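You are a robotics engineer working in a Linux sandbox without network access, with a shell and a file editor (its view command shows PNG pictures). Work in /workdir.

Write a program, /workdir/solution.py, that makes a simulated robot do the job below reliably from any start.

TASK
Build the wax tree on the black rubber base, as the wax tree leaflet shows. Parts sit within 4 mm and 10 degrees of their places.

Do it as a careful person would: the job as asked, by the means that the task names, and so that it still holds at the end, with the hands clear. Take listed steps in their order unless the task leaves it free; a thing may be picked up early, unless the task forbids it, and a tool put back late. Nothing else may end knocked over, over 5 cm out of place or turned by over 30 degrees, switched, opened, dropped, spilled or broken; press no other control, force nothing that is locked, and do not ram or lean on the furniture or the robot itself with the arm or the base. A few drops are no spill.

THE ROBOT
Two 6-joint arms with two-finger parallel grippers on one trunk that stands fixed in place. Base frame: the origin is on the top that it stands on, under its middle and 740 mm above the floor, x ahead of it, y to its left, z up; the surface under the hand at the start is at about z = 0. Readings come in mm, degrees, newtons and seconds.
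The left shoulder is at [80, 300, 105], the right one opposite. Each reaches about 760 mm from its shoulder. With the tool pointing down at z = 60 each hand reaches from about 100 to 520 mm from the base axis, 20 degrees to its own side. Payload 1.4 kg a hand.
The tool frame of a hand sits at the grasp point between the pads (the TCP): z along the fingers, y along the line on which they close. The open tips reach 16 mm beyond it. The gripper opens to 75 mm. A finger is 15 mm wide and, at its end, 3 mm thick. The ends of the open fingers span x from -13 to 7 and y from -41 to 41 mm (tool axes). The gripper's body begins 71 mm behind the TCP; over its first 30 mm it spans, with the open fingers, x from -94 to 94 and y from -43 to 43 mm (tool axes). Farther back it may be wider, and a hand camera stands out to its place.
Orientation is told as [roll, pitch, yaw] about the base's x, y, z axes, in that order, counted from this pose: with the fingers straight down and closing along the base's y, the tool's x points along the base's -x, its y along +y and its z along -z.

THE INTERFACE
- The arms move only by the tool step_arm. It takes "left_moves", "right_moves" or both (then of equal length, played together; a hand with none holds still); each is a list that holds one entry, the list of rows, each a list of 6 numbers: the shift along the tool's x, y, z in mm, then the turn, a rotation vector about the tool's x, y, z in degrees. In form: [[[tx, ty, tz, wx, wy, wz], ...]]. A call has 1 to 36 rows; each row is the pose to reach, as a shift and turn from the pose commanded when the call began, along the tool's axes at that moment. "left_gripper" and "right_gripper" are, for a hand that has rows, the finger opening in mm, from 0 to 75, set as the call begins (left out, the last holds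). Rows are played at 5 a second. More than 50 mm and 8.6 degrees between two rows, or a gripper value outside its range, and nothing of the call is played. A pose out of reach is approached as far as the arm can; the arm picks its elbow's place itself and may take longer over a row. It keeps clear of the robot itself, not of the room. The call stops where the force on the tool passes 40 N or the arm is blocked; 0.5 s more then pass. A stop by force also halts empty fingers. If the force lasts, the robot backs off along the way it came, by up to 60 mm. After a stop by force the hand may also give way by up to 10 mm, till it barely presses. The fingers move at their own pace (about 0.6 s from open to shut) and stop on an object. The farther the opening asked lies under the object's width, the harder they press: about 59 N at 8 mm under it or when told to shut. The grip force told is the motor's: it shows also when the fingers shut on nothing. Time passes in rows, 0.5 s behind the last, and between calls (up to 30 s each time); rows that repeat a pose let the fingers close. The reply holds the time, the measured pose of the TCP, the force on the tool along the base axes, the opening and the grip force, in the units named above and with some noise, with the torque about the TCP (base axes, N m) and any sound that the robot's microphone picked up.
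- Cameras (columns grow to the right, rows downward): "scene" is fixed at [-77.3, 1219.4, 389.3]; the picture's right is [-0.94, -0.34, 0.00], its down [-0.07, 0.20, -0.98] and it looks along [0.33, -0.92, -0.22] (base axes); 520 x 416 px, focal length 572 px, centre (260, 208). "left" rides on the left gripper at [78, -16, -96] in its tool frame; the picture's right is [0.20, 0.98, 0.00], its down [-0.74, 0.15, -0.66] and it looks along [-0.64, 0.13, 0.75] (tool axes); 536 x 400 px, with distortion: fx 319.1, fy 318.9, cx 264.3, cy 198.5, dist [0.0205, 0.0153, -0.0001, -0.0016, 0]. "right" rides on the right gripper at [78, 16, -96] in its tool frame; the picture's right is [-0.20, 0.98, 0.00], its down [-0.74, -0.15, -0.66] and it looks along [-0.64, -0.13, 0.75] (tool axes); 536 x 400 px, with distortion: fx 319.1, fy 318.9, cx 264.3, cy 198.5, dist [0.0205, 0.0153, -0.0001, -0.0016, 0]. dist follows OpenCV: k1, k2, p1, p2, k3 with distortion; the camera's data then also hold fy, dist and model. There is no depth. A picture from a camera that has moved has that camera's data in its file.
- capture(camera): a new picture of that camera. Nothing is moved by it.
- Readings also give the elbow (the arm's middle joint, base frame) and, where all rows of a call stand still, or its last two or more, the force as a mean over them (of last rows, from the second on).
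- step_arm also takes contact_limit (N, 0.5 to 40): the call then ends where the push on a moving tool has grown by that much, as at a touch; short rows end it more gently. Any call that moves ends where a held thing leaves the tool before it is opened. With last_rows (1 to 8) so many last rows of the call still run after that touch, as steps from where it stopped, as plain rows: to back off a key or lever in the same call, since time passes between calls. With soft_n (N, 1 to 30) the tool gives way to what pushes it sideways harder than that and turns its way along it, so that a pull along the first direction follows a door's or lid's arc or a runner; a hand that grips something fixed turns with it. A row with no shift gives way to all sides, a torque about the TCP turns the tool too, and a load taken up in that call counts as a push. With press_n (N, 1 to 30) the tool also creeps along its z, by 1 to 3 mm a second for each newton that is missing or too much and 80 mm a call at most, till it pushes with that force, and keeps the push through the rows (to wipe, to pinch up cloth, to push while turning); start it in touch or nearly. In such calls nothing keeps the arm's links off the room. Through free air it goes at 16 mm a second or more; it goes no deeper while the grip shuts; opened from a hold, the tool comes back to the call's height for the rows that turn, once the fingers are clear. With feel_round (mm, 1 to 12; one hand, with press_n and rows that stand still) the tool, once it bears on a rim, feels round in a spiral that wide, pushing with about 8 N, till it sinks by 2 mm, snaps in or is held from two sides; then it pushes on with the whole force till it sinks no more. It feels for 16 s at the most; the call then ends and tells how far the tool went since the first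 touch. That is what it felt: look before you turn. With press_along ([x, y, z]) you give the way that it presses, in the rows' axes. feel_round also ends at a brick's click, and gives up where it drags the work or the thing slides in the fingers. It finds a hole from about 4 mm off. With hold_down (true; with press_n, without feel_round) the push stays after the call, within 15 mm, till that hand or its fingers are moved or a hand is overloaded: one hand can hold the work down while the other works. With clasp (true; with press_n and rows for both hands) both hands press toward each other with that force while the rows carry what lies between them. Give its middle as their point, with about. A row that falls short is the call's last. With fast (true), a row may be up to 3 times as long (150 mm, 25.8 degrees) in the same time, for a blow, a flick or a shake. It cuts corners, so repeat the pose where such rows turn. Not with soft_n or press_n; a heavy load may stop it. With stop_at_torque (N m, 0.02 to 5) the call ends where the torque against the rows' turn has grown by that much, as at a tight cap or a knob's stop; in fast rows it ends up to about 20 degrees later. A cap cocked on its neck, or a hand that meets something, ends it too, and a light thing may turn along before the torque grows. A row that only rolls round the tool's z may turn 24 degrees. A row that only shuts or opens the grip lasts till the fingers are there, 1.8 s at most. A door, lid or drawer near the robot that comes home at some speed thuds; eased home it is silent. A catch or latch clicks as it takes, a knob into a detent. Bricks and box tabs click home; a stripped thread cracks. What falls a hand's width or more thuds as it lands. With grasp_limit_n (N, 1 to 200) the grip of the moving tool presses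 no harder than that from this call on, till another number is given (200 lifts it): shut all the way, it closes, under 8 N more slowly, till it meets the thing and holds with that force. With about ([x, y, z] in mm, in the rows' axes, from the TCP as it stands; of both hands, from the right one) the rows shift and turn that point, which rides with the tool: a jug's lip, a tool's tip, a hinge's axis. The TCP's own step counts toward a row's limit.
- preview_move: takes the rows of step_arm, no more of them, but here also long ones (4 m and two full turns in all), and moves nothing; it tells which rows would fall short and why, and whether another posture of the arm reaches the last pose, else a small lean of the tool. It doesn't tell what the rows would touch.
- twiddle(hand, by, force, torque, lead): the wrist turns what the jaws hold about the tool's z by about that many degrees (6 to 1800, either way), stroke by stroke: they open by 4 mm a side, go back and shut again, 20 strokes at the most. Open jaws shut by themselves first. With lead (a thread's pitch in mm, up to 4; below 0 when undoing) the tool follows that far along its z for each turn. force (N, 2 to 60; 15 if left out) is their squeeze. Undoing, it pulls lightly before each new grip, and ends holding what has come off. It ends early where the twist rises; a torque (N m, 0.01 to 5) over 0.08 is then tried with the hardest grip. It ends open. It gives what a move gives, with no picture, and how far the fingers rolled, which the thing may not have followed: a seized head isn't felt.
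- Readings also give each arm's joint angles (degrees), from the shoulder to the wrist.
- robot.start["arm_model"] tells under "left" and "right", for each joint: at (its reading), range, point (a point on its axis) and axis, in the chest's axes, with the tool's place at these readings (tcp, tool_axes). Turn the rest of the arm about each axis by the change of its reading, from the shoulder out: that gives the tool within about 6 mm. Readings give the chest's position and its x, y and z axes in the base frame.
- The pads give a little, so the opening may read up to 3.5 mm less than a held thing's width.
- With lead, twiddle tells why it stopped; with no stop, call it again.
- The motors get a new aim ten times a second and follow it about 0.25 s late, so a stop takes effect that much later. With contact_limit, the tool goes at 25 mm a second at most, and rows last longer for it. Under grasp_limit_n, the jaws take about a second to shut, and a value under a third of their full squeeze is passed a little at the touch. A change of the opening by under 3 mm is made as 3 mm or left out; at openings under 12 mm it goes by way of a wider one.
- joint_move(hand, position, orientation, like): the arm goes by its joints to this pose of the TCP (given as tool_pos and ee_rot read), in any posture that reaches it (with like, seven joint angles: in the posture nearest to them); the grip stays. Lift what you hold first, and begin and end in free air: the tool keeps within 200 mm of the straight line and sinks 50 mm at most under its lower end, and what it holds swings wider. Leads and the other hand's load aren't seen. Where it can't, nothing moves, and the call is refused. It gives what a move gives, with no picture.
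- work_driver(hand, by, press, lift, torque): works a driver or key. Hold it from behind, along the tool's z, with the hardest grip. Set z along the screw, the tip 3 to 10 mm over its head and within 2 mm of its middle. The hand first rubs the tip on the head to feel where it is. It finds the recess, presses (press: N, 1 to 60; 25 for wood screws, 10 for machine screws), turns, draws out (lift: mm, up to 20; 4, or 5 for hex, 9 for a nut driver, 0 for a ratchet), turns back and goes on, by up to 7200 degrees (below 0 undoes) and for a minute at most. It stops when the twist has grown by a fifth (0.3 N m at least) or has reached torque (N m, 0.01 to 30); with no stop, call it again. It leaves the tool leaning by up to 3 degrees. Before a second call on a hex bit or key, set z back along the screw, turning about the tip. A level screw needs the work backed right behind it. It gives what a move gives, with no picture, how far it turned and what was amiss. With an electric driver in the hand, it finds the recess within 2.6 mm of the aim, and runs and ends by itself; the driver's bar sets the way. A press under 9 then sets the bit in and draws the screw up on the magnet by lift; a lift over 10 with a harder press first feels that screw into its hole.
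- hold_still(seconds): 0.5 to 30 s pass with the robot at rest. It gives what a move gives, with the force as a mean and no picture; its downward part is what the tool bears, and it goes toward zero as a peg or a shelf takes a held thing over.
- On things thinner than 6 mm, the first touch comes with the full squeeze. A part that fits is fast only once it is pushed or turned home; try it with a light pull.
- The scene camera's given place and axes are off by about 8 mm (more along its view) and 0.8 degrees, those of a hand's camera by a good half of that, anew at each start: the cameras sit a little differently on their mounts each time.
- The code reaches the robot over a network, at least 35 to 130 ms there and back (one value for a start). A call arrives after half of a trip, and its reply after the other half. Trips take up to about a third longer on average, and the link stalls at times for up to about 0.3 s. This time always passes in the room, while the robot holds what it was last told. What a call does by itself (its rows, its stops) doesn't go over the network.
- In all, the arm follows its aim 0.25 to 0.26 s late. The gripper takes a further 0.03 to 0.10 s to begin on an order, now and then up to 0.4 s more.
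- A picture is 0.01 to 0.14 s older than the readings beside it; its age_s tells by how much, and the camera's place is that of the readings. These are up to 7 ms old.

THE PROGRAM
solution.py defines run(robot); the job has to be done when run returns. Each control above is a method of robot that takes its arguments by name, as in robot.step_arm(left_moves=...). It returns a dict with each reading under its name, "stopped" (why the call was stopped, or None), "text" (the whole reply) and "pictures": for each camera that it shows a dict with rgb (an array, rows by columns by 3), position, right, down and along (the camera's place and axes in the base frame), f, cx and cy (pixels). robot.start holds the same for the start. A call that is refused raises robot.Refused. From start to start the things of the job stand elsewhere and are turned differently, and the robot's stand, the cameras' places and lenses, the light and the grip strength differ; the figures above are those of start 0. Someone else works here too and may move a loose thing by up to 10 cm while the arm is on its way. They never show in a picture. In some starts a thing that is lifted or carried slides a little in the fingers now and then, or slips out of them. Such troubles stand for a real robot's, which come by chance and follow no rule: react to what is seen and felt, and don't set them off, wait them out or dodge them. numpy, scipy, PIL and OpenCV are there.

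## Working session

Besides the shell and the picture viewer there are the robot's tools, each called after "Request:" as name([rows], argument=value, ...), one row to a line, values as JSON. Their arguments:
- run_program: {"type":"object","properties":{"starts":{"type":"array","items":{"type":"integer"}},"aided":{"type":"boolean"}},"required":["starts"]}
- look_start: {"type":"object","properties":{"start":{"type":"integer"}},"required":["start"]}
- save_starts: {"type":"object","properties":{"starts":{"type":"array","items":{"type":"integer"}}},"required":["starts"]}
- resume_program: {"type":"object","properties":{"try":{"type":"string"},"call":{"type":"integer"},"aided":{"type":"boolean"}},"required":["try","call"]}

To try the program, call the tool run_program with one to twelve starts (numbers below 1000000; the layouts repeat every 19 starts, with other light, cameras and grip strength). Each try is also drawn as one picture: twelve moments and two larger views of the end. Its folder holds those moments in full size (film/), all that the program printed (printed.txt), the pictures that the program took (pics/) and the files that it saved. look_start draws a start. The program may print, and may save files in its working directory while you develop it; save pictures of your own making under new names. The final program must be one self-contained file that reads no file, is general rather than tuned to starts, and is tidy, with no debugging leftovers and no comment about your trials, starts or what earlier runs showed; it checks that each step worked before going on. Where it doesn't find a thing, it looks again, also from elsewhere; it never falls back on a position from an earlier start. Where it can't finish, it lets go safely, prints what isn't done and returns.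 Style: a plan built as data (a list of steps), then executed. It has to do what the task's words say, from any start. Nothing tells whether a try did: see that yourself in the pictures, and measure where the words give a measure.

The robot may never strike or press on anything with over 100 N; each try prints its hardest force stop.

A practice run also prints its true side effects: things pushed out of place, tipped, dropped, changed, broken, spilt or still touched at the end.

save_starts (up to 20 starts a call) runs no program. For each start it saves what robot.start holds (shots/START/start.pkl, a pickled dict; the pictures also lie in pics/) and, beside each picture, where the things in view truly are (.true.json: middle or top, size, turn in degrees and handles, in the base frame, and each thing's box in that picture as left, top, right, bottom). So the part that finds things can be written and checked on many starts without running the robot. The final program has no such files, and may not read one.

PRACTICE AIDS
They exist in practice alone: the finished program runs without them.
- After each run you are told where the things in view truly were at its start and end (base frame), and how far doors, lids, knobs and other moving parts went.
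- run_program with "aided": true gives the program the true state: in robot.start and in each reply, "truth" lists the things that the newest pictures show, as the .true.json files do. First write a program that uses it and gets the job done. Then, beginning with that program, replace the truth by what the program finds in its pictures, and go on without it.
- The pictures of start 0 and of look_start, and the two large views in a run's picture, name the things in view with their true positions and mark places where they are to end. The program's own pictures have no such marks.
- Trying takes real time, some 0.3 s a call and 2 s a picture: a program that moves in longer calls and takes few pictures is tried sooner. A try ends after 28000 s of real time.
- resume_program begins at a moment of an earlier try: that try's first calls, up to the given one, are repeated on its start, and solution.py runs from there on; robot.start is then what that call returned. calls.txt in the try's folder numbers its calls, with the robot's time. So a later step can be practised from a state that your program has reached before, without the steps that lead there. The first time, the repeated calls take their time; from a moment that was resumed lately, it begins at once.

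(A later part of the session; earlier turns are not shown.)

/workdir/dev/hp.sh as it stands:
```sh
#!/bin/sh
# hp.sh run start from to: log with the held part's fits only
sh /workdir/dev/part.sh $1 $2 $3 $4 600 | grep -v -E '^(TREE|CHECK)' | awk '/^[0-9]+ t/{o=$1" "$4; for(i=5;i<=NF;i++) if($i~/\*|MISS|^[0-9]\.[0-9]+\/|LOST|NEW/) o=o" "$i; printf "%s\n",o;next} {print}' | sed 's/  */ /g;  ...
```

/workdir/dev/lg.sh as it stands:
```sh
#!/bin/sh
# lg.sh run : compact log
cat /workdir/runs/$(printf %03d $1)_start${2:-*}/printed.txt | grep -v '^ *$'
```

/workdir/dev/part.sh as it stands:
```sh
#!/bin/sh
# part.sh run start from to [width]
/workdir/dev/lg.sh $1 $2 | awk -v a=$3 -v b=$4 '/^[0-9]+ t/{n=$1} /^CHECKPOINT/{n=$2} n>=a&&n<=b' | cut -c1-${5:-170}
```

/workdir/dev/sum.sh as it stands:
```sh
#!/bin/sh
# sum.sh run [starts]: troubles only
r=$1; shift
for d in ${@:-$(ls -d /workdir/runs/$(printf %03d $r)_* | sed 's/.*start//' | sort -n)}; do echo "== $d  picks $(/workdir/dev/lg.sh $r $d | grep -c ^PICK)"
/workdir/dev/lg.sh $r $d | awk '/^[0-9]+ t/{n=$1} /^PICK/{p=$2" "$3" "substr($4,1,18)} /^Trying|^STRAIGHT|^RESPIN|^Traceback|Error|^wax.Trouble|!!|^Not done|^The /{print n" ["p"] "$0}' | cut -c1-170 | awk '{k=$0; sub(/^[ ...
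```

Request:
run_program(starts=[33,34,35,36,37,39,40,41,42,43,44,45], aided=true)

```text
start 33: the program ran to its end; ended at 1048 s after 968 calls; force stops 0; side effects: none; picture: runs/029_start33/film.png
truly, at the start (base frame, mm): rubber sprue base middle [392.0, 84.0, 13.0], turned 64.0 degrees; wax sprue button middle [443.0, 400.0, 21.0], turned 79.0 degrees; wax runner wheel middle [219.0, 320.0, 29.0], turned -69.0 degrees; wax ring pattern middle [268.0, -118.0, 24.0], turned -84.0 degrees; wax ring pattern middle [360.0, -109.0, 24.0], turned -84.0 degrees; wax ring pattern middle [405.0, -104.0, 24.0], turned -84.0 degrees; wax runner wheel middle [345.0, 308.0, 29.0], turned 171.0 degrees; wax runner wheel middle [511.0, 370.0, 29.0], turned 71.0 degrees; wax drop pattern middle [304.0, 200.0, 24.0], turned -90.0 degrees; wax drop pattern middle [350.0, 200.0, 24.0], turned -90.0 degrees; wax drop pattern middle [396.0, 200.0, 24.0], turned -90.0 degrees; wax drop pattern middle [442.0, 200.0, 24.0], turned -90.0 degrees; pronged bar middle [350.0, -330.0, 9.0], turned 0.0 degrees; pronged bar middle [350.0, -274.0, 9.0], turned 0.0 degrees; pronged bar middle [350.0, -386.0, 9.0], turned 0.0 degrees; narrow pattern board middle [350.0, 200.0, 7.0], turned -90.0 degrees
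truly, at the end (base frame, mm): rubber sprue base middle [392.0, 84.0, 13.0], turned 64.0 degrees; wax runner wheel middle [391.0, 82.0, 112.0], turned -20.0 degrees; wax ring pattern middle [383.0, 115.0, 60.0], turned 15.0 degrees; wax runner wheel middle [391.0, 88.0, 66.0], turned -165.0 degrees; wax runner wheel middle [394.0, 83.0, 158.0], turned 50.0 degrees; wax drop pattern middle [361.0, 85.0, 151.0], turned -94.0 degrees; wax drop pattern middle [417.0, 99.0, 151.0], turned -60.0 degrees; wax drop pattern middle [414.0, 66.0, 151.0], turned -129.0 degrees; wax star pattern middle [392.0, 84.0, 199.0], turned 156.0 degrees; pronged bar middle [350.0, -330.0, 9.0], turned 0.0 degrees; pronged bar middle [350.0, -274.0, 9.0], turned 0.0 degrees; pronged bar middle [350.0, -386.0, 9.0], turned 0.0 degrees; narrow pattern board middle [353.0, 200.0, 7.0], turned -90.0 degrees; copper hook middle [238.0, -530.0, 38.0], turned -90.0 degrees; sprue block middle [225.0, 70.0, 9.0], turned -90.0 degrees; wide pattern board middle [312.0, -89.0, 7.0], turned -84.0 degrees

start 34: the program ran to its end; ended at 1085 s after 888 calls; force stops 0; side effects: none; picture: runs/029_start34/film.png
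truly, at the start (base frame, mm): rubber sprue base middle [361.0, -64.0, 13.0], turned 62.0 degrees; wax sprue button middle [180.0, -46.0, 21.0], turned -107.0 degrees; wax runner wheel middle [169.0, 235.0, 29.0], turned -19.0 degrees; wax ring pattern middle [185.0, -277.0, 24.0], turned -79.0 degrees; wax ring pattern middle [230.0, -269.0, 24.0], turned -79.0 degrees; wax ring pattern middle [276.0, -260.0, 24.0], turned -79.0 degrees; wax ring pattern middle [321.0, -252.0, 24.0], turned -79.0 degrees; wax ring pattern middle [366.0, -243.0, 24.0], turned -79.0 degrees; wax runner wheel middle [362.0, 285.0, 29.0], turned -110.0 degrees; wax crescent pattern middle [176.0, -228.0, 20.0], turned -79.0 degrees; wax crescent pattern middle [221.0, -219.0, 20.0], turned -79.0 degrees; wax crescent pattern middle [266.0, -211.0, 20.0], turned -79.0 degrees; wax crescent pattern middle [312.0, -203.0, 20.0], turned -79.0 degrees; wax crescent pattern middle [357.0, -194.0, 20.0], turned -79.0 degrees; wax runner wheel middle [521.0, 291.0, 29.0], turned -105.0 degrees; wax drop pattern middle [176.0, 68.0, 24.0], turned -86.0 degrees
truly, at the end (base frame, mm): rubber sprue base middle [361.0, -64.0, 13.0], turned 62.0 degrees; wax sprue button middle [361.0, -64.0, 28.0], turned 176.0 degrees; wax runner wheel middle [358.0, -65.0, 158.0], turned -68.0 degrees; wax ring pattern middle [332.0, -75.0, 60.0], turned -69.0 degrees; wax ring pattern middle [341.0, -39.0, 60.0], turned -141.0 degrees; wax ring pattern middle [378.0, -38.0, 60.0], turned -35.0 degrees; wax ring pattern middle [390.0, -72.0, 60.0], turned 73.0 degrees; wax ring pattern middle [362.0, -95.0, 60.0], turned 3.0 degrees; wax runner wheel middle [362.0, -61.0, 66.0], turned 147.0 degrees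; wax crescent pattern middle [331.0, -74.0, 102.0], turned 109.0 degrees; wax crescent pattern middle [361.0, -95.0, 102.0], turned -177.0 degrees; wax crescent pattern middle [378.0, -38.0, 102.0], turned 145.0 degrees; wax crescent pattern middle [390.0, -72.0, 102.0], turned -105.0 degrees; wax crescent pattern middle [342.0, -38.0, 102.0], turned -140.0 degrees; wax runner wheel middle [359.0, -61.0, 112.0], turned -142.0 degrees; wax drop pattern middle [390.0, -73.0, 151.0], turned -108.0 degrees

start 35: the program ran to its end; ended at 1284 s after 966 calls; force stops 0; side effects: none; picture: runs/029_start35/film.png
truly, at the start (base frame, mm): rubber sprue base middle [337.0, 183.0, 13.0], turned -86.0 degrees; wax sprue button middle [427.0, 229.0, 21.0], turned 10.0 degrees; wax runner wheel middle [276.0, 382.0, 29.0], turned 13.0 degrees; wax ring pattern middle [252.0, 19.0, 24.0], turned -91.0 degrees; wax ring pattern middle [298.0, 18.0, 24.0], turned -91.0 degrees; wax ring pattern middle [344.0, 17.0, 24.0], turned -91.0 degrees; wax ring pattern middle [390.0, 17.0, 24.0], turned -91.0 degrees; wax ring pattern middle [436.0, 16.0, 24.0], turned -91.0 degrees; wax runner wheel middle [97.0, 451.0, 29.0], turned -125.0 degrees; wax crescent pattern middle [253.0, 69.0, 20.0], turned -91.0 degrees; wax crescent pattern middle [299.0, 68.0, 20.0], turned -91.0 degrees; wax crescent pattern middle [345.0, 67.0, 20.0], turned -91.0 degrees; wax crescent pattern middle [391.0, 67.0, 20.0], turned -91.0 degrees; wax crescent pattern middle [437.0, 66.0, 20.0], turned -91.0 degrees; wax runner wheel middle [438.0, 407.0, 29.0], turned -117.0 degrees; wax drop pattern middle [258.0, 300.0, 24.0], turned -90.0 degrees
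truly, at the end (base frame, mm): rubber sprue base middle [337.0, 183.0, 13.0], turned -86.0 degrees; wax sprue button middle [337.0, 183.0, 28.0], turned 52.0 degrees; wax runner wheel middle [334.0, 182.0, 66.0], turned -60.0 degrees; wax ring pattern middle [343.0, 153.0, 60.0], turned 12.0 degrees; wax ring pattern middle [314.0, 204.0, 60.0], turned 48.0 degrees; wax ring pattern middle [310.0, 168.0, 60.0], turned -59.0 degrees; wax runner wheel middle [335.0, 185.0, 158.0], turned -133.0 degrees; wax crescent pattern middle [342.0, 153.0, 102.0], turned 10.0 degrees; wax crescent pattern middle [310.0, 168.0, 102.0], turned -59.0 degrees; wax crescent pattern middle [368.0, 179.0, 102.0], turned -96.0 degrees; wax crescent pattern middle [314.0, 204.0, 102.0], turned -131.0 degrees; wax crescent pattern middle [348.0, 211.0, 102.0], turned -22.0 degrees; wax runner wheel middle [335.0, 185.0, 112.0], turned -133.0 degrees; wax drop pattern middle [314.0, 204.0, 151.0], turned 45.0 degrees; wax drop pattern middle [345.0, 152.0, 151.0], turned 10.0 degrees; wax drop pattern middle [366.0, 179.0, 151.0], turned -100.0 degrees

start 36: the program ran to its end; ended at 988 s after 817 calls; force stops 0; side effects: none; picture: runs/029_start36/film.png
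truly, at the start (base frame, mm): rubber sprue base middle [339.0, -37.0, 13.0], turned -96.0 degrees; wax sprue button middle [147.0, -43.0, 21.0], turned -138.0 degrees; wax runner wheel middle [251.0, 301.0, 29.0], turned -81.0 degrees; wax ring pattern middle [268.0, -273.0, 24.0], turned -92.0 degrees; wax ring pattern middle [314.0, -274.0, 24.0], turned -92.0 degrees; wax ring pattern middle [360.0, -276.0, 24.0], turned -92.0 degrees; wax ring pattern middle [406.0, -277.0, 24.0], turned -92.0 degrees; wax ring pattern middle [452.0, -279.0, 24.0], turned -92.0 degrees; wax runner wheel middle [452.0, -37.0, 29.0], turned -175.0 degrees; wax crescent pattern middle [270.0, -223.0, 20.0], turned -92.0 degrees; wax crescent pattern middle [316.0, -224.0, 20.0], turned -92.0 degrees; wax crescent pattern middle [362.0, -226.0, 20.0], turned -92.0 degrees; wax crescent pattern middle [408.0, -227.0, 20.0], turned -92.0 degrees; wax crescent pattern middle [454.0, -229.0, 20.0], turned -92.0 degrees; wax runner wheel middle [444.0, 302.0, 29.0], turned -14.0 degrees; wax drop pattern middle [166.0, 71.0, 24.0], turned -75.0 degrees
truly, at the end (base frame, mm): rubber sprue base middle [339.0, -37.0, 13.0], turned -96.0 degrees; wax sprue button middle [339.0, -37.0, 28.0], turned 144.0 degrees; wax runner wheel middle [337.0, -39.0, 66.0], turned -38.0 degrees; wax ring pattern middle [369.0, -28.0, 60.0], turned -75.0 degrees; wax ring pattern middle [340.0, -5.0, 60.0], turned 178.0 degrees; wax ring pattern middle [320.0, -61.0, 60.0], turned 141.0 degrees; wax ring pattern middle [356.0, -62.0, 60.0], turned -147.0 degrees; wax ring pattern middle [309.0, -26.0, 60.0], turned -107.0 degrees; wax runner wheel middle [339.0, -33.0, 158.0], turned 178.0 degrees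; wax crescent pattern middle [319.0, -60.0, 102.0], turned 142.0 degrees; wax crescent pattern middle [341.0, -4.0, 102.0], turned 177.0 degrees; wax crescent pattern middle [310.0, -26.0, 102.0], turned -112.0 degrees; wax runner wheel middle [337.0, -39.0, 112.0], turned -39.0 degrees; wax drop pattern middle [358.0, -61.0, 151.0], turned -146.0 degrees; wax drop pattern middle [310.0, -26.0, 151.0], turned -108.0 degrees; wax drop pattern middle [321.0, -62.0, 151.0], turned -39.0 degrees

start 37: the program ran to its end; ended at 1096 s after 943 calls; force stops 0; side effects: none; picture: runs/029_start37/film.png
truly, at the start (base frame, mm): rubber sprue base middle [381.0, -15.0, 13.0], turned 25.0 degrees; wax sprue button middle [220.0, -135.0, 21.0], turned -86.0 degrees; wax ring pattern middle [280.0, -227.0, 24.0], turned -84.0 degrees; wax ring pattern middle [326.0, -222.0, 24.0], turned -84.0 degrees; wax ring pattern middle [372.0, -217.0, 24.0], turned -84.0 degrees; wax ring pattern middle [418.0, -212.0, 24.0], turned -84.0 degrees; wax ring pattern middle [463.0, -207.0, 24.0], turned -84.0 degrees; wax runner wheel middle [382.0, 280.0, 29.0], turned -87.0 degrees; wax crescent pattern middle [275.0, -177.0, 20.0], turned -84.0 degrees; wax crescent pattern middle [321.0, -172.0, 20.0], turned -84.0 degrees; wax crescent pattern middle [366.0, -167.0, 20.0], turned -84.0 degrees; wax crescent pattern middle [412.0, -162.0, 20.0], turned -84.0 degrees; wax crescent pattern middle [458.0, -157.0, 20.0], turned -84.0 degrees; wax runner wheel middle [550.0, 281.0, 29.0], turned 168.0 degrees; wax drop pattern middle [283.0, 117.0, 24.0], turned -86.0 degrees; wax drop pattern middle [329.0, 119.0, 24.0], turned -86.0 degrees
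truly, at the end (base frame, mm): rubber sprue base middle [381.0, -15.0, 13.0], turned 25.0 degrees; wax sprue button middle [381.0, -15.0, 28.0], turned -27.0 degrees; wax runner wheel middle [380.0, -12.0, 112.0], turned -180.0 degrees; wax ring pattern middle [410.0, -6.0, 60.0], turned -71.0 degrees; wax ring pattern middle [380.0, 15.0, 60.0], turned 179.0 degrees; wax ring pattern middle [399.0, -41.0, 60.0], turned -145.0 degrees; wax ring pattern middle [360.0, -40.0, 60.0], turned 148.0 degrees; wax ring pattern middle [351.0, -6.0, 60.0], turned -108.0 degrees; wax runner wheel middle [378.0, -15.0, 66.0], turned -108.0 degrees; wax crescent pattern middle [410.0, -5.0, 102.0], turned -72.0 degrees; wax crescent pattern middle [362.0, -40.0, 102.0], turned 142.0 degrees; wax crescent pattern middle [399.0, -40.0, 102.0], turned -140.0 degrees; wax runner wheel middle [383.0, -15.0, 158.0], turned 107.0 degrees; wax drop pattern middle [400.0, -40.0, 151.0], turned -141.0 degrees; wax drop pattern middle [411.0, -8.0, 151.0], turned -72.0 degrees; wax drop pattern middle [362.0, -40.0, 151.0], turned -38.0 degrees

start 39: the program ran to its end; ended at 996 s after 899 calls; force stops 0; side effects: none; picture: runs/029_start39/film.png
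truly, at the start (base frame, mm): rubber sprue base middle [365.0, 10.0, 13.0], turned -90.0 degrees; wax sprue button middle [408.0, 95.0, 21.0], turned 163.0 degrees; wax runner wheel middle [198.0, 305.0, 29.0], turned -34.0 degrees; wax ring pattern middle [228.0, -188.0, 24.0], turned -82.0 degrees; wax runner wheel middle [327.0, 329.0, 29.0], turned 153.0 degrees; wax drop pattern middle [258.0, 176.0, 24.0], turned -94.0 degrees; wax drop pattern middle [304.0, 172.0, 24.0], turned -94.0 degrees; wax drop pattern middle [350.0, 169.0, 24.0], turned -94.0 degrees; wax drop pattern middle [396.0, 166.0, 24.0], turned -94.0 degrees; wax drop pattern middle [442.0, 163.0, 24.0], turned -94.0 degrees; wax star pattern middle [360.0, -291.0, 24.0], turned 5.0 degrees; pronged bar middle [350.0, -324.0, 9.0], turned 0.0 degrees; pronged bar middle [350.0, -380.0, 9.0], turned 0.0 degrees; narrow pattern board middle [350.0, 169.0, 7.0], turned -94.0 degrees; pronged bar middle [350.0, -436.0, 9.0], turned 0.0 degrees; wide pattern board middle [270.0, -157.0, 7.0], turned -82.0 degrees
truly, at the end (base frame, mm): rubber sprue base middle [365.0, 9.0, 13.0], turned -91.0 degrees; wax runner wheel middle [365.0, 12.0, 158.0], turned 173.0 degrees; wax ring pattern middle [370.0, 41.0, 60.0], turned 173.0 degrees; wax runner wheel middle [366.0, 6.0, 112.0], turned 28.0 degrees; wax crescent pattern middle [378.0, -19.0, 102.0], turned -151.0 degrees; wax crescent pattern middle [395.0, 14.0, 102.0], turned -80.0 degrees; wax crescent pattern middle [344.0, -12.0, 102.0], turned -43.0 degrees; wax runner wheel middle [366.0, 6.0, 66.0], turned 28.0 degrees; wax drop pattern middle [396.0, 14.0, 151.0], turned -77.0 degrees; wax drop pattern middle [381.0, -18.0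, 151.0], turned -153.0 degrees; wax drop pattern middle [338.0, 23.0, 151.0], turned -115.0 degrees; wax drop pattern middle [344.0, -12.0, 151.0], turned -43.0 degrees; wax drop pattern middle [370.0, 41.0, 151.0], turned -8.0 degrees; wax star pattern middle [365.0, 9.0, 199.0], turned 29.0 degrees; pronged bar middle [350.0, -324.0, 9.0], turned 0.0 degrees; wide pattern board middle [271.0, -157.0, 7.0], turned -82.0 degrees

start 40: the program ran to its end; ended at 1503 s after 1088 calls; force stops 0; side effects: none; picture: runs/029_start40/film.png
truly, at the start (base frame, mm): rubber sprue base middle [375.0, 365.0, 13.0], turned 49.0 degrees; wax sprue button middle [103.0, 146.0, 21.0], turned 23.0 degrees; wax ring pattern middle [282.0, 132.0, 24.0], turned -83.0 degrees; wax ring pattern middle [327.0, 137.0, 24.0], turned -83.0 degrees; wax ring pattern middle [373.0, 143.0, 24.0], turned -83.0 degrees; wax ring pattern middle [419.0, 148.0, 24.0], turned -83.0 degrees; wax ring pattern middle [464.0, 153.0, 24.0], turned -83.0 degrees; wax runner wheel middle [295.0, 592.0, 29.0], turned -88.0 degrees; wax crescent pattern middle [276.0, 182.0, 20.0], turned -83.0 degrees; wax crescent pattern middle [322.0, 187.0, 20.0], turned -83.0 degrees; wax crescent pattern middle [367.0, 192.0, 20.0], turned -83.0 degrees; wax crescent pattern middle [413.0, 198.0, 20.0], turned -83.0 degrees; wax crescent pattern middle [459.0, 203.0, 20.0], turned -83.0 degrees; wax runner wheel middle [416.0, 628.0, 29.0], turned -83.0 degrees; wax drop pattern middle [283.0, 492.0, 24.0], turned -90.0 degrees; wax drop pattern middle [329.0, 492.0, 24.0], turned -90.0 degrees
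truly, at the end (base frame, mm): rubber sprue base middle [375.0, 365.0, 13.0], turned 49.0 degrees; wax runner wheel middle [374.0, 368.0, 66.0], turned -169.0 degrees; wax ring pattern middle [397.0, 344.0, 60.0], turned 50.0 degrees; wax ring pattern middle [344.0, 369.0, 60.0], turned 82.0 degrees; wax ring pattern middle [362.0, 337.0, 60.0], turned -22.0 degrees; wax runner wheel middle [372.0, 365.0, 112.0], turned -97.0 degrees; wax crescent pattern middle [402.0, 380.0, 102.0], turned -63.0 degrees; wax crescent pattern middle [344.0, 369.0, 102.0], turned 85.0 degrees; wax crescent pattern middle [362.0, 337.0, 102.0], turned -25.0 degrees; wax runner wheel middle [372.0, 365.0, 158.0], turned -97.0 degrees; wax drop pattern middle [397.0, 343.0, 151.0], turned -131.0 degrees; wax drop pattern middle [401.0, 381.0, 151.0], turned -63.0 degrees; wax drop pattern middle [363.0, 337.0, 151.0], turned 154.0 degrees; wax drop pattern middle [346.0, 369.0, 151.0], turned -100.0 degrees; wax drop pattern middle [369.0, 395.0, 151.0], turned -168.0 degrees; wax star pattern middle [374.0, 365.0, 199.0], turned 11.0 degrees

start 41: the program ran to its end; ended at 1116 s after 938 calls; force stops 0; side effects: none; picture: runs/029_start41/film.png
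truly, at the start (base frame, mm): rubber sprue base middle [374.0, -38.0, 13.0], turned -166.0 degrees; wax sprue button middle [156.0, -22.0, 21.0], turned -140.0 degrees; wax runner wheel middle [168.0, 272.0, 29.0], turned -138.0 degrees; wax ring pattern middle [209.0, -282.0, 24.0], turned -82.0 degrees; wax ring pattern middle [254.0, -275.0, 24.0], turned -82.0 degrees; wax ring pattern middle [300.0, -269.0, 24.0], turned -82.0 degrees; wax ring pattern middle [345.0, -262.0, 24.0], turned -82.0 degrees; wax ring pattern middle [391.0, -255.0, 24.0], turned -82.0 degrees; wax runner wheel middle [371.0, 263.0, 29.0], turned 75.0 degrees; wax crescent pattern middle [201.0, -233.0, 20.0], turned -82.0 degrees; wax crescent pattern middle [247.0, -226.0, 20.0], turned -82.0 degrees; wax crescent pattern middle [292.0, -219.0, 20.0], turned -82.0 degrees; wax crescent pattern middle [338.0, -212.0, 20.0], turned -82.0 degrees; wax crescent pattern middle [383.0, -206.0, 20.0], turned -82.0 degrees; wax runner wheel middle [535.0, 275.0, 29.0], turned -109.0 degrees; wax drop pattern middle [169.0, 88.0, 24.0], turned -92.0 degrees
truly, at the end (base frame, mm): rubber sprue base middle [375.0, -38.0, 13.0], turned -166.0 degrees; wax runner wheel middle [374.0, -34.0, 158.0], turned 175.0 degrees; wax ring pattern middle [345.0, -26.0, 60.0], turned -111.0 degrees; wax ring pattern middle [378.0, -7.0, 60.0], turned -8.0 degrees; wax ring pattern middle [354.0, -61.0, 60.0], turned -43.0 degrees; wax ring pattern middle [390.0, -64.0, 60.0], turned 32.0 degrees; wax runner wheel middle [377.0, -36.0, 66.0], turned 104.0 degrees; wax crescent pattern middle [346.0, -24.0, 102.0], turned -114.0 degrees; wax crescent pattern middle [405.0, -32.0, 102.0], turned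 -77.0 degrees; wax crescent pattern middle [389.0, -64.0, 102.0], turned -151.0 degrees; wax runner wheel middle [374.0, -34.0, 112.0], turned 173.0 degrees; wax drop pattern middle [390.0, -64.0, 151.0], turned -146.0 degrees; wax drop pattern middle [345.0, -23.0, 151.0], turned -108.0 degrees; wax drop pattern middle [404.0, -30.0, 151.0], turned -78.0 degrees; wax drop pattern middle [356.0, -61.0, 151.0], turned -39.0 degrees; wax drop pattern middle [376.0, -6.0, 151.0], turned -5.0 degrees

start 42: the program ran to its end; ended at 1187 s after 938 calls; force stops 0; side effects: none; picture: runs/029_start42/film.png
truly, at the start (base frame, mm): rubber sprue base middle [373.0, 230.0, 13.0], turned 76.0 degrees; wax sprue button middle [322.0, 585.0, 21.0], turned 32.0 degrees; wax runner wheel middle [32.0, 469.0, 29.0], turned -107.0 degrees; wax ring pattern middle [247.0, 29.0, 24.0], turned -82.0 degrees; wax ring pattern middle [293.0, 35.0, 24.0], turned -82.0 degrees; wax ring pattern middle [339.0, 42.0, 24.0], turned -82.0 degrees; wax ring pattern middle [384.0, 48.0, 24.0], turned -82.0 degrees; wax ring pattern middle [430.0, 54.0, 24.0], turned -82.0 degrees; wax runner wheel middle [312.0, 513.0, 29.0], turned -99.0 degrees; wax crescent pattern middle [241.0, 79.0, 20.0], turned -82.0 degrees; wax crescent pattern middle [286.0, 85.0, 20.0], turned -82.0 degrees; wax crescent pattern middle [332.0, 91.0, 20.0], turned -82.0 degrees; wax crescent pattern middle [377.0, 97.0, 20.0], turned -82.0 degrees; wax crescent pattern middle [423.0, 104.0, 20.0], turned -82.0 degrees; wax runner wheel middle [449.0, 561.0, 29.0], turned 12.0 degrees; wax drop pattern middle [210.0, 395.0, 24.0], turned -100.0 degrees
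truly, at the end (base frame, mm): rubber sprue base middle [373.0, 230.0, 13.0], turned 76.0 degrees; wax runner wheel middle [375.0, 229.0, 112.0], turned 59.0 degrees; wax ring pattern middle [342.0, 227.0, 60.0], turned -85.0 degrees; wax crescent pattern middle [396.0, 250.0, 102.0], turned -49.0 degrees; wax crescent pattern middle [400.0, 214.0, 102.0], turned -119.0 degrees; wax crescent pattern middle [342.0, 227.0, 102.0], turned -84.0 degrees; wax runner wheel middle [372.0, 228.0, 158.0], turned -13.0 degrees; wax drop pattern middle [398.0, 215.0, 151.0], turned -121.0 degrees; wax drop pattern middle [361.0, 260.0, 151.0], turned -156.0 degrees; wax drop pattern middle [364.0, 201.0, 151.0], turned 168.0 degrees; wax drop pattern middle [396.0, 251.0, 151.0], turned 131.0 degrees; wax drop pattern middle [342.0, 226.0, 151.0], turned -81.0 degrees; wax star pattern middle [372.0, 231.0, 199.0], turned 165.0 degrees; copper hook middle [238.0, -330.0, 38.0], turned -90.0 degrees; copper hook middle [238.0, -390.0, 38.0], turned -90.0 degrees; sprue block middle [225.0, 270.0, 9.0], turned -90.0 degrees

start 43: the program ran to its end; ended at 1014 s after 889 calls; force stops 0; side effects: none; picture: runs/029_start43/film.png
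truly, at the start (base frame, mm): rubber sprue base middle [339.0, -26.0, 13.0], turned 97.0 degrees; wax sprue button middle [128.0, -169.0, 21.0], turned 70.0 degrees; wax runner wheel middle [152.0, 191.0, 29.0], turned 18.0 degrees; wax ring pattern middle [257.0, -242.0, 24.0], turned -90.0 degrees; wax ring pattern middle [303.0, -242.0, 24.0], turned -90.0 degrees; wax ring pattern middle [349.0, -242.0, 24.0], turned -90.0 degrees; wax ring pattern middle [395.0, -242.0, 24.0], turned -90.0 degrees; wax ring pattern middle [441.0, -243.0, 24.0], turned -90.0 degrees; wax runner wheel middle [285.0, 278.0, 29.0], turned -67.0 degrees; wax crescent pattern middle [258.0, -192.0, 20.0], turned -90.0 degrees; wax crescent pattern middle [304.0, -192.0, 20.0], turned -90.0 degrees; wax crescent pattern middle [350.0, -192.0, 20.0], turned -90.0 degrees; wax crescent pattern middle [396.0, -192.0, 20.0], turned -90.0 degrees; wax crescent pattern middle [442.0, -193.0, 20.0], turned -90.0 degrees; wax runner wheel middle [489.0, 296.0, 29.0], turned -104.0 degrees; wax drop pattern middle [249.0, 126.0, 24.0], turned -89.0 degrees
truly, at the end (base frame, mm): rubber sprue base middle [339.0, -26.0, 13.0], turned 97.0 degrees; wax runner wheel middle [337.0, -29.0, 158.0], turned -38.0 degrees; wax ring pattern middle [319.0, -51.0, 60.0], turned -37.0 degrees; wax ring pattern middle [368.0, -16.0, 60.0], turned -76.0 degrees; wax ring pattern middle [339.0, 6.0, 60.0], turned 175.0 degrees; wax ring pattern middle [357.0, -50.0, 60.0], turned -142.0 degrees; wax ring pattern middle [311.0, -15.0, 60.0], turned -108.0 degrees; wax runner wheel middle [337.0, -29.0, 66.0], turned -38.0 degrees; wax crescent pattern middle [369.0, -19.0, 102.0], turned -75.0 degrees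; wax crescent pattern middle [319.0, -51.0, 102.0], turned 139.0 degrees; wax crescent pattern middle [355.0, -53.0, 102.0], turned -146.0 degrees; wax crescent pattern middle [310.0, -15.0, 102.0], turned -113.0 degrees; wax runner wheel middle [339.0, -24.0, 112.0], turned 176.0 degrees; wax drop pattern middle [354.0, -53.0, 151.0], turned -147.0 degrees; wax drop pattern middle [368.0, -18.0, 151.0], turned -75.0 degrees; wax drop pattern middle [319.0, -51.0, 151.0], turned -37.0 degrees

start 44: the program ran to its end; ended at 1177 s after 968 calls; force stops 0; side effects: none; picture: runs/029_start44/film.png
truly, at the start (base frame, mm): rubber sprue base middle [356.0, 237.0, 13.0], turned -124.0 degrees; wax sprue button middle [228.0, 587.0, 21.0], turned -30.0 degrees; wax runner wheel middle [128.0, 481.0, 29.0], turned 130.0 degrees; wax ring pattern middle [170.0, 29.0, 24.0], turned -80.0 degrees; wax ring pattern middle [216.0, 37.0, 24.0], turned -80.0 degrees; wax ring pattern middle [261.0, 45.0, 24.0], turned -80.0 degrees; wax ring pattern middle [306.0, 53.0, 24.0], turned -80.0 degrees; wax ring pattern middle [352.0, 61.0, 24.0], turned -80.0 degrees; wax runner wheel middle [345.0, 567.0, 29.0], turned -156.0 degrees; wax crescent pattern middle [162.0, 79.0, 20.0], turned -80.0 degrees; wax crescent pattern middle [207.0, 87.0, 20.0], turned -80.0 degrees; wax crescent pattern middle [253.0, 94.0, 20.0], turned -80.0 degrees; wax crescent pattern middle [298.0, 102.0, 20.0], turned -80.0 degrees; wax crescent pattern middle [343.0, 110.0, 20.0], turned -80.0 degrees; wax runner wheel middle [476.0, 535.0, 29.0], turned -129.0 degrees; wax drop pattern middle [227.0, 383.0, 24.0], turned -93.0 degrees
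truly, at the end (base frame, mm): rubber sprue base middle [356.0, 237.0, 13.0], turned -124.0 degrees; wax sprue button middle [356.0, 237.0, 28.0], turned -131.0 degrees; wax runner wheel middle [359.0, 238.0, 66.0], turned 98.0 degrees; wax ring pattern middle [362.0, 268.0, 60.0], turned -9.0 degrees; wax ring pattern middle [387.0, 241.0, 60.0], turned -83.0 degrees; wax ring pattern middle [329.0, 252.0, 60.0], turned 63.0 degrees; wax ring pattern middle [334.0, 216.0, 60.0], turned -44.0 degrees; wax runner wheel middle [357.0, 240.0, 112.0], turned 169.0 degrees; wax crescent pattern middle [333.0, 216.0, 102.0], turned -45.0 degrees; wax crescent pattern middle [362.0, 268.0, 102.0], turned -13.0 degrees; wax crescent pattern middle [387.0, 241.0, 102.0], turned -85.0 degrees; wax crescent pattern middle [329.0, 252.0, 102.0], turned -121.0 degrees; wax runner wheel middle [357.0, 240.0, 158.0], turned 171.0 degrees; wax drop pattern middle [361.0, 268.0, 151.0], turned 172.0 degrees; wax drop pattern middle [370.0, 209.0, 151.0], turned -151.0 degrees; wax drop pattern middle [387.0, 240.0, 151.0], turned -76.0 degrees

start 45: the program ran to its end; ended at 1039 s after 861 calls; force stops 0; side effects: none; picture: runs/029_start45/film.png
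truly, at the start (base frame, mm): rubber sprue base middle [290.0, 70.0, 13.0], turned -90.0 degrees; wax sprue button middle [155.0, 200.0, 21.0], turned 169.0 degrees; wax runner wheel middle [215.0, 347.0, 29.0], turned 37.0 degrees; wax ring pattern middle [200.0, -142.0, 24.0], turned -72.0 degrees; wax ring pattern middle [244.0, -128.0, 24.0], turned -72.0 degrees; wax ring pattern middle [288.0, -114.0, 24.0], turned -72.0 degrees; wax ring pattern middle [331.0, -101.0, 24.0], turned -72.0 degrees; wax ring pattern middle [375.0, -87.0, 24.0], turned -72.0 degrees; wax runner wheel middle [400.0, 88.0, 29.0], turned -83.0 degrees; wax crescent pattern middle [185.0, -94.0, 20.0], turned -72.0 degrees; wax crescent pattern middle [229.0, -81.0, 20.0], turned -72.0 degrees; wax crescent pattern middle [273.0, -67.0, 20.0], turned -72.0 degrees; wax crescent pattern middle [316.0, -53.0, 20.0], turned -72.0 degrees; wax crescent pattern middle [360.0, -39.0, 20.0], turned -72.0 degrees; wax runner wheel middle [476.0, 370.0, 29.0], turned -112.0 degrees; wax drop pattern middle [217.0, 230.0, 24.0], turned -100.0 degrees
truly, at the end (base frame, mm): rubber sprue base middle [290.0, 70.0, 13.0], turned -90.0 degrees; wax runner wheel middle [293.0, 69.0, 66.0], turned 70.0 degrees; wax ring pattern middle [319.0, 59.0, 60.0], turned -108.0 degrees; wax ring pattern middle [289.0, 39.0, 60.0], turned 180.0 degrees; wax ring pattern middle [260.0, 61.0, 60.0], turned -75.0 degrees; wax runner wheel middle [287.0, 69.0, 112.0], turned -74.0 degrees; wax crescent pattern middle [309.0, 95.0, 102.0], turned -37.0 degrees; wax crescent pattern middle [319.0, 59.0, 102.0], turned -110.0 degrees; wax crescent pattern middle [289.0, 39.0, 102.0], turned 176.0 degrees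; wax crescent pattern middle [260.0, 62.0, 102.0], turned -75.0 degrees; wax runner wheel middle [288.0, 73.0, 158.0], turned -146.0 degrees; wax drop pattern middle [309.0, 95.0, 151.0], turned -40.0 degrees; wax drop pattern middle [320.0, 59.0, 151.0], turned -113.0 degrees; wax drop pattern middle [289.0, 39.0, 151.0], turned -2.0 degrees; wax drop pattern middle [272.0, 97.0, 151.0], turned -145.0 degrees; wax drop pattern middle [261.0, 62.0, 151.0], turned -74.0 degrees
```

```bash
cd /workdir; sh dev/sum.sh 29 | grep -v 'joints allow' | cut -c1-200
```

```text
== 33  picks 20
936 [910 left star(189.7,-229.7,]    !! moved 937 narrow pattern board [350. 200.   7.] [353. 200.   7.]
964 [910 left star(189.7,-229.7,] The wax tree stands as the leaflet shows it.
TREE bu +0/0 | wh +2/0 | ri +0/0 +0/0 -0/0 +3/2 -0/0 | wh +1/0 | cr -0/0 +6/0 +1/0 -0/0 -3/0 | wh -1/0 | dr -4/6 +1/6 -2/7 +0/0 -0/5 | st -3/0
== 34  picks 20
885 [847 right star(248.2,-103.8,] The wax tree stands as the leaflet shows it.
TREE bu -0/0 | wh -2/0 | ri -0/0 -0/1 -1/1 -2/0 -2/0 | wh -0/0 | cr -1/0 +1/0 +1/0 -1/0 +1/7 | wh +2/0 | dr -1/0 -0/1 -6/7 +1/0 +0/7 | st -1/0
== 35  picks 20
962 [915 left star(200.5,-32.0,0] The wax tree stands as the leaflet shows it.
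TREE bu +0/0 | wh +1/0 | ri +1/0 +0/0 -1/1 +1/0 -0/0 | wh -1/0 | cr -1/1 +1/1 +2/7 +2/0 +2/0 | wh -2/0 | dr -1/7 -3/6 -0/3 -2/0 +5/8 | st -1/0
== 36  picks 20
815 [778 left star(195.8,188.5,0] The wax tree stands as the leaflet shows it.
TREE bu -0/0 | wh +2/0 | ri -1/0 -1/0 +0/0 +3/1 -1/0 | wh -1/0 | cr +1/0 +2/0 +1/0 -0/6 -1/7 | wh +1/0 | dr -2/7 -1/7 -0/0 +1/0 +1/0 | st +1/0
== 37  picks 20
260 [255 right ring(318.7,-225.6,] RESPIN 262 ring [-2.7  -3.14 22.19]
941 [886 left star(188.1,-192.2,] The wax tree stands as the leaflet shows it.
TREE bu -0/0 | wh +2/0 | ri +4/8 -1/0 +1/0 -1/0 +0/0 | wh +1/0 | cr -0/0 -3/0 +4/0 -1/0 -3/0 | wh -1/0 | dr -3/0 +4/8 +1/7 -0/0 -1/0 | st -2/0
== 39  picks 20
874 [855 right star(364.0,-293.8,]    !! moved 875 narrow pattern board [350. 169.   7.] [354. 169.   7.]
897 [855 right star(364.0,-293.8,] The wax tree stands as the leaflet shows it.
TREE bu +0/0 | wh -2/0 | ri -1/0 -2/0 -2/1 +0/0 +1/0 | wh +0/0 | cr +0/0 -3/0 -1/0 +2/0 -0/3 | wh +1/0 | dr -2/6 -1/6 -1/4 -2/6 +3/5 | st +1/0
== 40  picks 22
592 [571 left crescent(316.3,181] Trying again: the right arm has no free way.
725 [712 left drop(372.4,486.7,5]    !! 726 step_arm {'stopped': 'stopped in row 7 (left hand): the held thing left the tool; the commanded pose is now the measured one',
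725 [712 left drop(372.4,486.7,5] Trying again: the left arm was stopped: stopped in row 7 (left hand): the held thing left the tool; the commanded pose is now the measur
1082 [1020 left star(237.2,62.6,0.] The wax tree stands as the leaflet shows it.
TREE bu +0/0 | wh +2/0 | ri +1/0 -1/0 +3/0 +3/0 -4/8 | wh +0/0 | cr +0/0 -0/0 -1/0 -1/6 +2/4 | wh -0/0 | dr -1/6 +3/1 +2/7 +4/1 -1/7 | st +1/0
== 41  picks 20
936 [882 right star(265.0,12.2,0.] The wax tree stands as the leaflet shows it.
TREE bu -0/0 | wh -3/0 | ri +0/0 -0/8 -2/8 +1/0 -3/1 | wh -3/0 | cr +1/0 +1/0 +0/0 +2/0 +0/0 | wh -1/0 | dr +4/7 +2/1 -0/0 -1/0 +3/8 | st +1/0
== 42  picks 21
641 [636 left wheel(443.4,567.3,] Trying again: the wheel is not where it should be.
934 [891 left star(150.3,178.7,0] The wax tree stands as the leaflet shows it.
TREE bu +0/0 | wh -3/0 | ri +0/0 -0/0 +1/0 -1/0 +0/0 | wh +0/0 | cr -1/0 +0/0 -0/1 +0/0 +2/0 | wh +0/0 | dr -2/4 +1/5 +1/0 -1/7 +3/7 | st -1/0
== 43  picks 21
353 [349 left wheel(479.4,296.7,] Trying again: the wheel is not where it should be.
886 [848 right star(293.7,-311.0,] The wax tree stands as the leaflet shows it.
TREE bu +0/0 | wh +2/0 | ri +3/7 -1/6 -2/7 +2/6 +1/0 | wh -2/0 | cr -1/0 -1/0 +2/0 -0/0 +1/0 | wh +0/0 | dr +0/0 -1/4 -1/0 -1/7 -4/0 | st +2/0
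== 44  picks 20
964 [916 left star(315.6,458.9,0] The wax tree stands as the leaflet shows it.
TREE bu +0/0 | wh +1/0 | ri +2/0 +1/0 -0/0 +1/1 +1/1 | wh -2/0 | cr +2/0 -0/0 -2/0 -2/1 -2/0 | wh +0/0 | dr -1/5 +2/0 +5/6 +7/3 +5/7 | st +0/0
== 45  picks 20
859 [805 left star(339.1,294.2,0] The wax tree stands as the leaflet shows it.
TREE bu -0/0 | wh +1/0 | ri +2/0 +2/0 +1/0 -1/0 -1/0 | wh -1/0 | cr -2/0 +0/0 +1/0 +1/0 +0/0 | wh -1/0 | dr -0/0 -0/0 -3/0 -2/0 +1/7 | st -2/0
```

```bash
cd /workdir; sh dev/part.sh 29 40 584 612 170 | grep -v -E "error|nudge"; sh dev/hp.sh 29 40 724 800 170 | grep -v -E "error|nudge" | head -60
```

```text
584 t892.4 look l cr0.90/60/3 st0.91/68/5
      grip (0,) 5.7 28.5
586 t895.3 look l st0.90/70/1
      glide left [-16.  -4. 117.  56. -26.  69.] err [ 0.05 -0.15  0.21 -0.2  -0.03  0.03] [315. 187.  89.] F [0.6 0.4 0.2]
588 t898.0 look l cr*1.00/39/1 st0.96/67/1
in hand [-0.23  0.13  0.26  0.03 -1.63 -0.71]
      glide left [-15.  -9. 114.  62. -21.  53.] err [-0.1   0.13 -0.11  0.05  0.04  0.2 ] [294. 203. 117.] F [ 0.   1.1 -0.2]
      glide left [  0.  -2.  91.  63.  18. -32.] err [-0.08 -0.03  0.11  0.4  -0.15 -0.02] [385. 324. 201.] F [ 0.3  0.2 -0.1]
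      glide left [  0.   2.  93.  63.  22. -39.] err [-0.24 -0.05  0.15  0.23 -0.14  0.15] [387. 331. 168.] F [-0.8  0.3 -0.4]
592 t908.0 look l wh0.95/144/1 wh0.93/45/3 cr*1.00/39/2 cr0.96/80/2 cr0.95/60/2 ri0.97/35/2 cr0.96/51/1 ri1.00/28/2 cr0.98/54/5 le1.00/23/1 ri0.96/25/8 dr1.00/23/2
      in seat [ 3.42  0.81 51.67 -0.28 -0.5  -1.09] sd [0.51 0.16 0.3 ] on [370.29 359.79  83.65  -0.01  -0.18  10.27]
Trying again: the right arm has no free way.
      grip (0,) 5.7 28.5
594 t911.5 look l wh0.95/143/1 wh0.93/46/3 cr*1.00/38/0 cr0.97/78/1 cr0.98/58/2 ri0.97/35/3 cr0.94/53/1 ri1.00/27/1 cr0.98/54/4 le1.00/23/1 ri0.96/23/7 wh0.96/78/2 dr1.00
595 t911.5 look r 
CHECKPOINT 595
TREE bu +0/0 | wh -2/0 | ri +1/0 -1/0 +3/0 +3/0 -3/8 | wh +0/0 | cr +0/0 -2/4 -1/5 +2/0
      glide left [  0.   2.  93.  64.  22. -41.] err [-0.04  0.09  0.21 -0.04  0.1  -0.09] [388. 333. 168.] F [0.7 1.  0. ]
597 t913.7 look l wh0.94/149/1 wh0.88/33/3 cr*0.94/31/0 cr0.94/80/1 cr0.98/67/1 ri0.93/28/2 cr1.00/53/1 ri1.00/21/1 cr1.00/51/3 le1.00/19/0 ri0.96/26/8 ri0.68/23/6 dr0.95
      in seat [ 0.57 -0.07 51.48 -0.33  0.01 -0.26] sd [0.71 0.17 0.4 ] on [370.3  359.75  83.65  -0.06  -0.19  10.26]
      glide right [  0. -43. 110.  84.   0.   0.] err [ 0.78 -0.2  -0.19 -0.01  0.07  0.21] [ 172. -302.  217.] F [ 0.9 -1.7  0.3]
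      glide right [ 72. -28. 110.  84.   0.   0.] err [ 0.24  0.13 -0.12  0.19  0.44  0.11] [  97. -165.  186.] F [ 1.3 -0.5  1.3]
      glide right [ 42.  32.  75.  24.  58. -35.] err [-0.11 -0.26  0.42 -0.55 -0.18  0.49] [363. 145. 167.] F [-1.2 -0.1 -0.5]
601 t926.7 look l wh0.93/146/1 wh0.91/33/2 cr*0.97/32/0 cr0.97/79/2 cr0.97/69/1 ri0.96/28/1 cr0.96/53/1 ri1.00/21/1 cr0.98/50/3 le1.00/18/0 ri0.93/31/10 ri0.68/23/5 dr0.9
      in seat [ 0.47 -0.09 51.43 -0.42  0.1  -0.47] sd [0.6  0.15 0.34] on [370.3  359.74  83.66  -0.07  -0.19  10.25]
602 t926.7 look r wh0.93/68/2 ri0.88/26/2 cr0.87/31/1 ri0.87/31/1 cr*0.76/19/5 ri0.94/16/2 cr0.91/23/1 cr1.00/24/2
      in seat [ 1.76  0.11 52.17 -0.38  0.23 -0.34] sd [0.28 0.12 0.18] on [370.29 359.72  83.67  -0.08  -0.17  10.25]
      glide left [  1.   0. 104.  53.  22. -41.] err [-0.13  0.19 -0.08 -0.06 -0.23 -0.01] [389. 333. 130.] F [ 0.5 -0.2  0.6]
604 t929.2 look l wh0.93/177/1 wh0.94/118/2 ba1.00/42/2 cr0.97/94/1 cr*0.97/37/4 cr1.00/74/4 ri0.93/109/5 ri0.98/47/3 ri0.94/49/4 cr1.00/34/1 cr0.94/54/2 le1.00/24/0 ri0.
      in seat [ 0.07  1.42 14.23  0.83  0.72 -0.46] sd [0.29 0.1  0.18] on [370.21 359.74  83.67  -0.08  -0.14  10.26]
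605 t929.2 look r wh0.94/62/1 ri0.88/26/1 cr0.90/31/1 ri0.89/28/1 ri0.89/18/2 cr0.90/21/2
      in seat [ 0.06  1.42 14.23  0.84  0.73 -0.46] sd [0.28 0.1  0.18] on [370.2  359.74  83.67  -0.08  -0.13  10.26]
607 t931.6 look l wh0.94/168/1 wh0.94/118/1 ba1.00/45/1 cr0.97/95/5 cr*1.00/37/3 cr0.99/67/3 ri0.93/106/3 ri0.96/56/2 ri0.98/60/3 cr1.00/30/1 cr0.96/56/5 le1.00/28/1 ri1.
      in seat [-0.07 -0.16 13.25 -0.21  0.58 -2.09] sd [0.27 0.09 0.17] on [370.16 359.73  83.68  -0.07  -0.13  10.26]
608 t931.6 look r wh0.93/59/1 ri0.88/24/1 cr0.89/28/1 ri0.79/28/2 cr*0.67/12/1 ri0.94/18/1 cr0.86/22/2
      in seat [ 0.32 -0.11 13.48 -0.19  0.63 -2.08] sd [0.32 0.09 0.21] on [370.16 359.73  83.69  -0.07  -0.12  10.26]
610 t933.9 look l wh0.92/169/1 wh0.97/123/2 ba0.96/45/1 cr0.99/93/2 cr*1.00/36/2 cr1.00/75/3 ri0.95/111/5 ri0.98/46/1 ri0.98/48/2 cr1.00/26/0 cr0.96/50/3 le1.00/27/0 ri0.
      in seat [-0.04  0.45 10.98 -0.07  0.37 -1.06] sd [0.32 0.09 0.2 ] on [370.15 359.74  83.69  -0.07  -0.12  10.26]
611 t933.9 look r wh0.97/58/1 ri0.88/24/1 cr0.86/28/1 ri0.78/27/1 ri0.95/19/1 cr0.90/21/2
      in seat [-0.04  0.45 10.99 -0.06  0.38 -1.05] sd [0.32 0.09 0.2 ] on [370.15 359.73  83.69  -0.07  -0.11  10.26]
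725 l dr*0.89/37/0
 !! 726 step_arm {'stopped': 'stopped in row 7 (left hand): the held thing left the tool; the commanded pose is now the measured one', 'stopped in row 7 (left hand)': 'th
 !! 726 ["left joints allow a turn about the tool's z of: [80.0, -160.0]", 'stopped in row 7 (left hand): the held thing left the tool; the commanded pose is now the meas
 glide left [ 34. 8. 103. 46. -11. 32.] err [-0.06 -0.13 0.3 -0.51 0.02 -0.11] [368. 488. 92.] F [-0.2 -0.2 -0.3]
Trying again: the left arm was stopped: stopped in row 7 (left hand): the held thing left the tool; the commanded pose is now the measured one.
 grip (0,) 0.0 0.0
729 l 0.92/38/0 NEW
730 r
 glide left [35. 10. 81. 83. -7. 48.] err [-0.03 0.07 0.44 -0.48 0.24 -0.13] [305. 480. 175.] F [ 0. -0.5 0.2]
732 l
 glide left [ 41. -4. 95. 80. 4. -24.] err [-0.15 -0.25 0.26 -0.39 0.07 -0.12] [251. 453. 178.] F [-0.6 -0.6 -0.7]
734 l
choose cost 40 relay 1.1 s
PICK 734 left drop(419.4,447.0,4.4 y67 l92.4 e2 m0) width 17.305742958409155 tilt 107
 glide left [40. 27. 80. 62. -7. 44.] err [ 0. 0.23 -0.35 -0.03 0.04 0.08] [370. 562. 80.] F [1.6 1.7 1.1]
 glide left [20. 27. 80. 62. -7. 44.] err [-0.04 0.55 0.22 0.03 -0.28 -0.01] [438. 437. 76.] F [-0.4 -0.1 -1.2]
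737 l
 glide left [20. 27. 87. 54. -7. 44.] err [-0.12 0.21 -0.22 0.36 -0.24 -0.3 ] [439. 437. 49.] F [2. 0.6 0.1]
739 l
 glide left [20. 29. 91. 48. -8. 45.] err [ 0.05 0.01 0.38 -0.1 -0. 0.18] [437. 439. 18.] F [ 0.1 0.2 -1. ]
741 l
743 l
745 l
747 l
749 l
751 l
753 l
755 l
757 l
759 l
761 l
763 l
765 l
767 l
 grip (0,) 16.0 27.7
769 l dr*1.00/50/0
 glide left [20. 27. 83. 59. -9. 45.] err [-0.11 0.32 -0.38 -0.03 0.09 -0.01] [440. 440. 72.] F [ 1.9 -0.1 0.2]
771 l dr*1.00/50/0
in hand [-0.55 0.48 0.66 1.2 -1.11 -0.47]
 glide right [ 62. 32. 75. 23. 57. -35.] err [-0.28 -0.11 0.22 -0.33 0.03 0.09] [195. 223. 161.] F [-1. -2.1 0.2]
 glide right [ 56. -28. 110. 84. 0. -0.] err [ 0.36 0.32 0.45 -0.34 -0.02 0.41] [ 134. -182. 183.] F [ 0.9 -0.6 0.6]
 glide right [ 2. -43. 109. 84. -0. 1.] err [ 1.51 -0.56 0.81 0.17 -1.37 1.73] [ 169. -300. 217.] F [0.1 0.5 0.4]
 glide right [ 0. -28. 110. 84. 0. 0.] err [ 0.09 -0.26 0.17 -0.22 -0.4 0.69] [ 199. -305. 187.] F [ 1.2 -0.5 1.6]
 glide left [40. 27. 79. 62. -7. 44.] err [ 0.14 0.15 -0.18 0.19 0.2 -0.11] [369. 562. 79.] F [ 0.4 -0.6 -0.7]
 glide left [ 20. -20. 83. 62. 0. 0.] err [ 0.11 -0.33 -0.06 0.41 -0.28 0.2 ] [327. 393. 343.] F [0.3 0.4 0.6]
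 glide left [-10. -17. 116. 71. -5. 37.] err [ 0.13 0.44 -0.23 0.1 -0.05 0.24] [256. 270. 131.] F [-0.2 -1.2 0. ]
 glide left [-10. -5. 123. 57. -11. 75.] err [ 0.13 -0.24 0.25 -0.3 -0.05 -0.21] [304. 262. 64.] F [ 0.3 -0.6 0.4]
780 l dr*1.00/50/1
 glide left [-10. -2. 130. 47. -11. 75.] err [ 0.07 0.02 0.04 -0.07 0.08 0.27] [304. 262. 20.] F [0.4 1.1 1.1]
 grip ((19.3),) 19.0 0.0
 grip ((28.0),) 27.9 0.1
 glide left [-10. -6. 120. 60. -11. 75.] err [ 0.12 -0.02 0.14 -0.21 0.03 0.04] [304. 262. 74.] F [ 0. 0.1 -0.4]
785 l
choose cost 29 1.7 s
PICK 785 left drop(301.8,283.7,3.5 y7 l92.3 e5 m0) width 17 tilt 66
 glide left [-21. -12. 112. 75. 3. 31.] err [-0.04 -0.27 0.33 -0.18 0.01 0.3 ] [249. 254. 136.] F [-0.3 0.3 -0.9]
 glide left [-32. 13. 108. 73. 23. 50.] err [ 0.09 0.29 -0.16 -0.14 -0.03 -0.05] [306. 254. 80.] F [ 0.9 -0.4 0.1]
788 l
 glide left [-32. 16. 113. 67. 24. 49.] err [-0.05 0.09 0.15 -0.08 -0.01 0.15] [304. 257. 50.] F [-0.6 0.9 -0.3]
790 l
```

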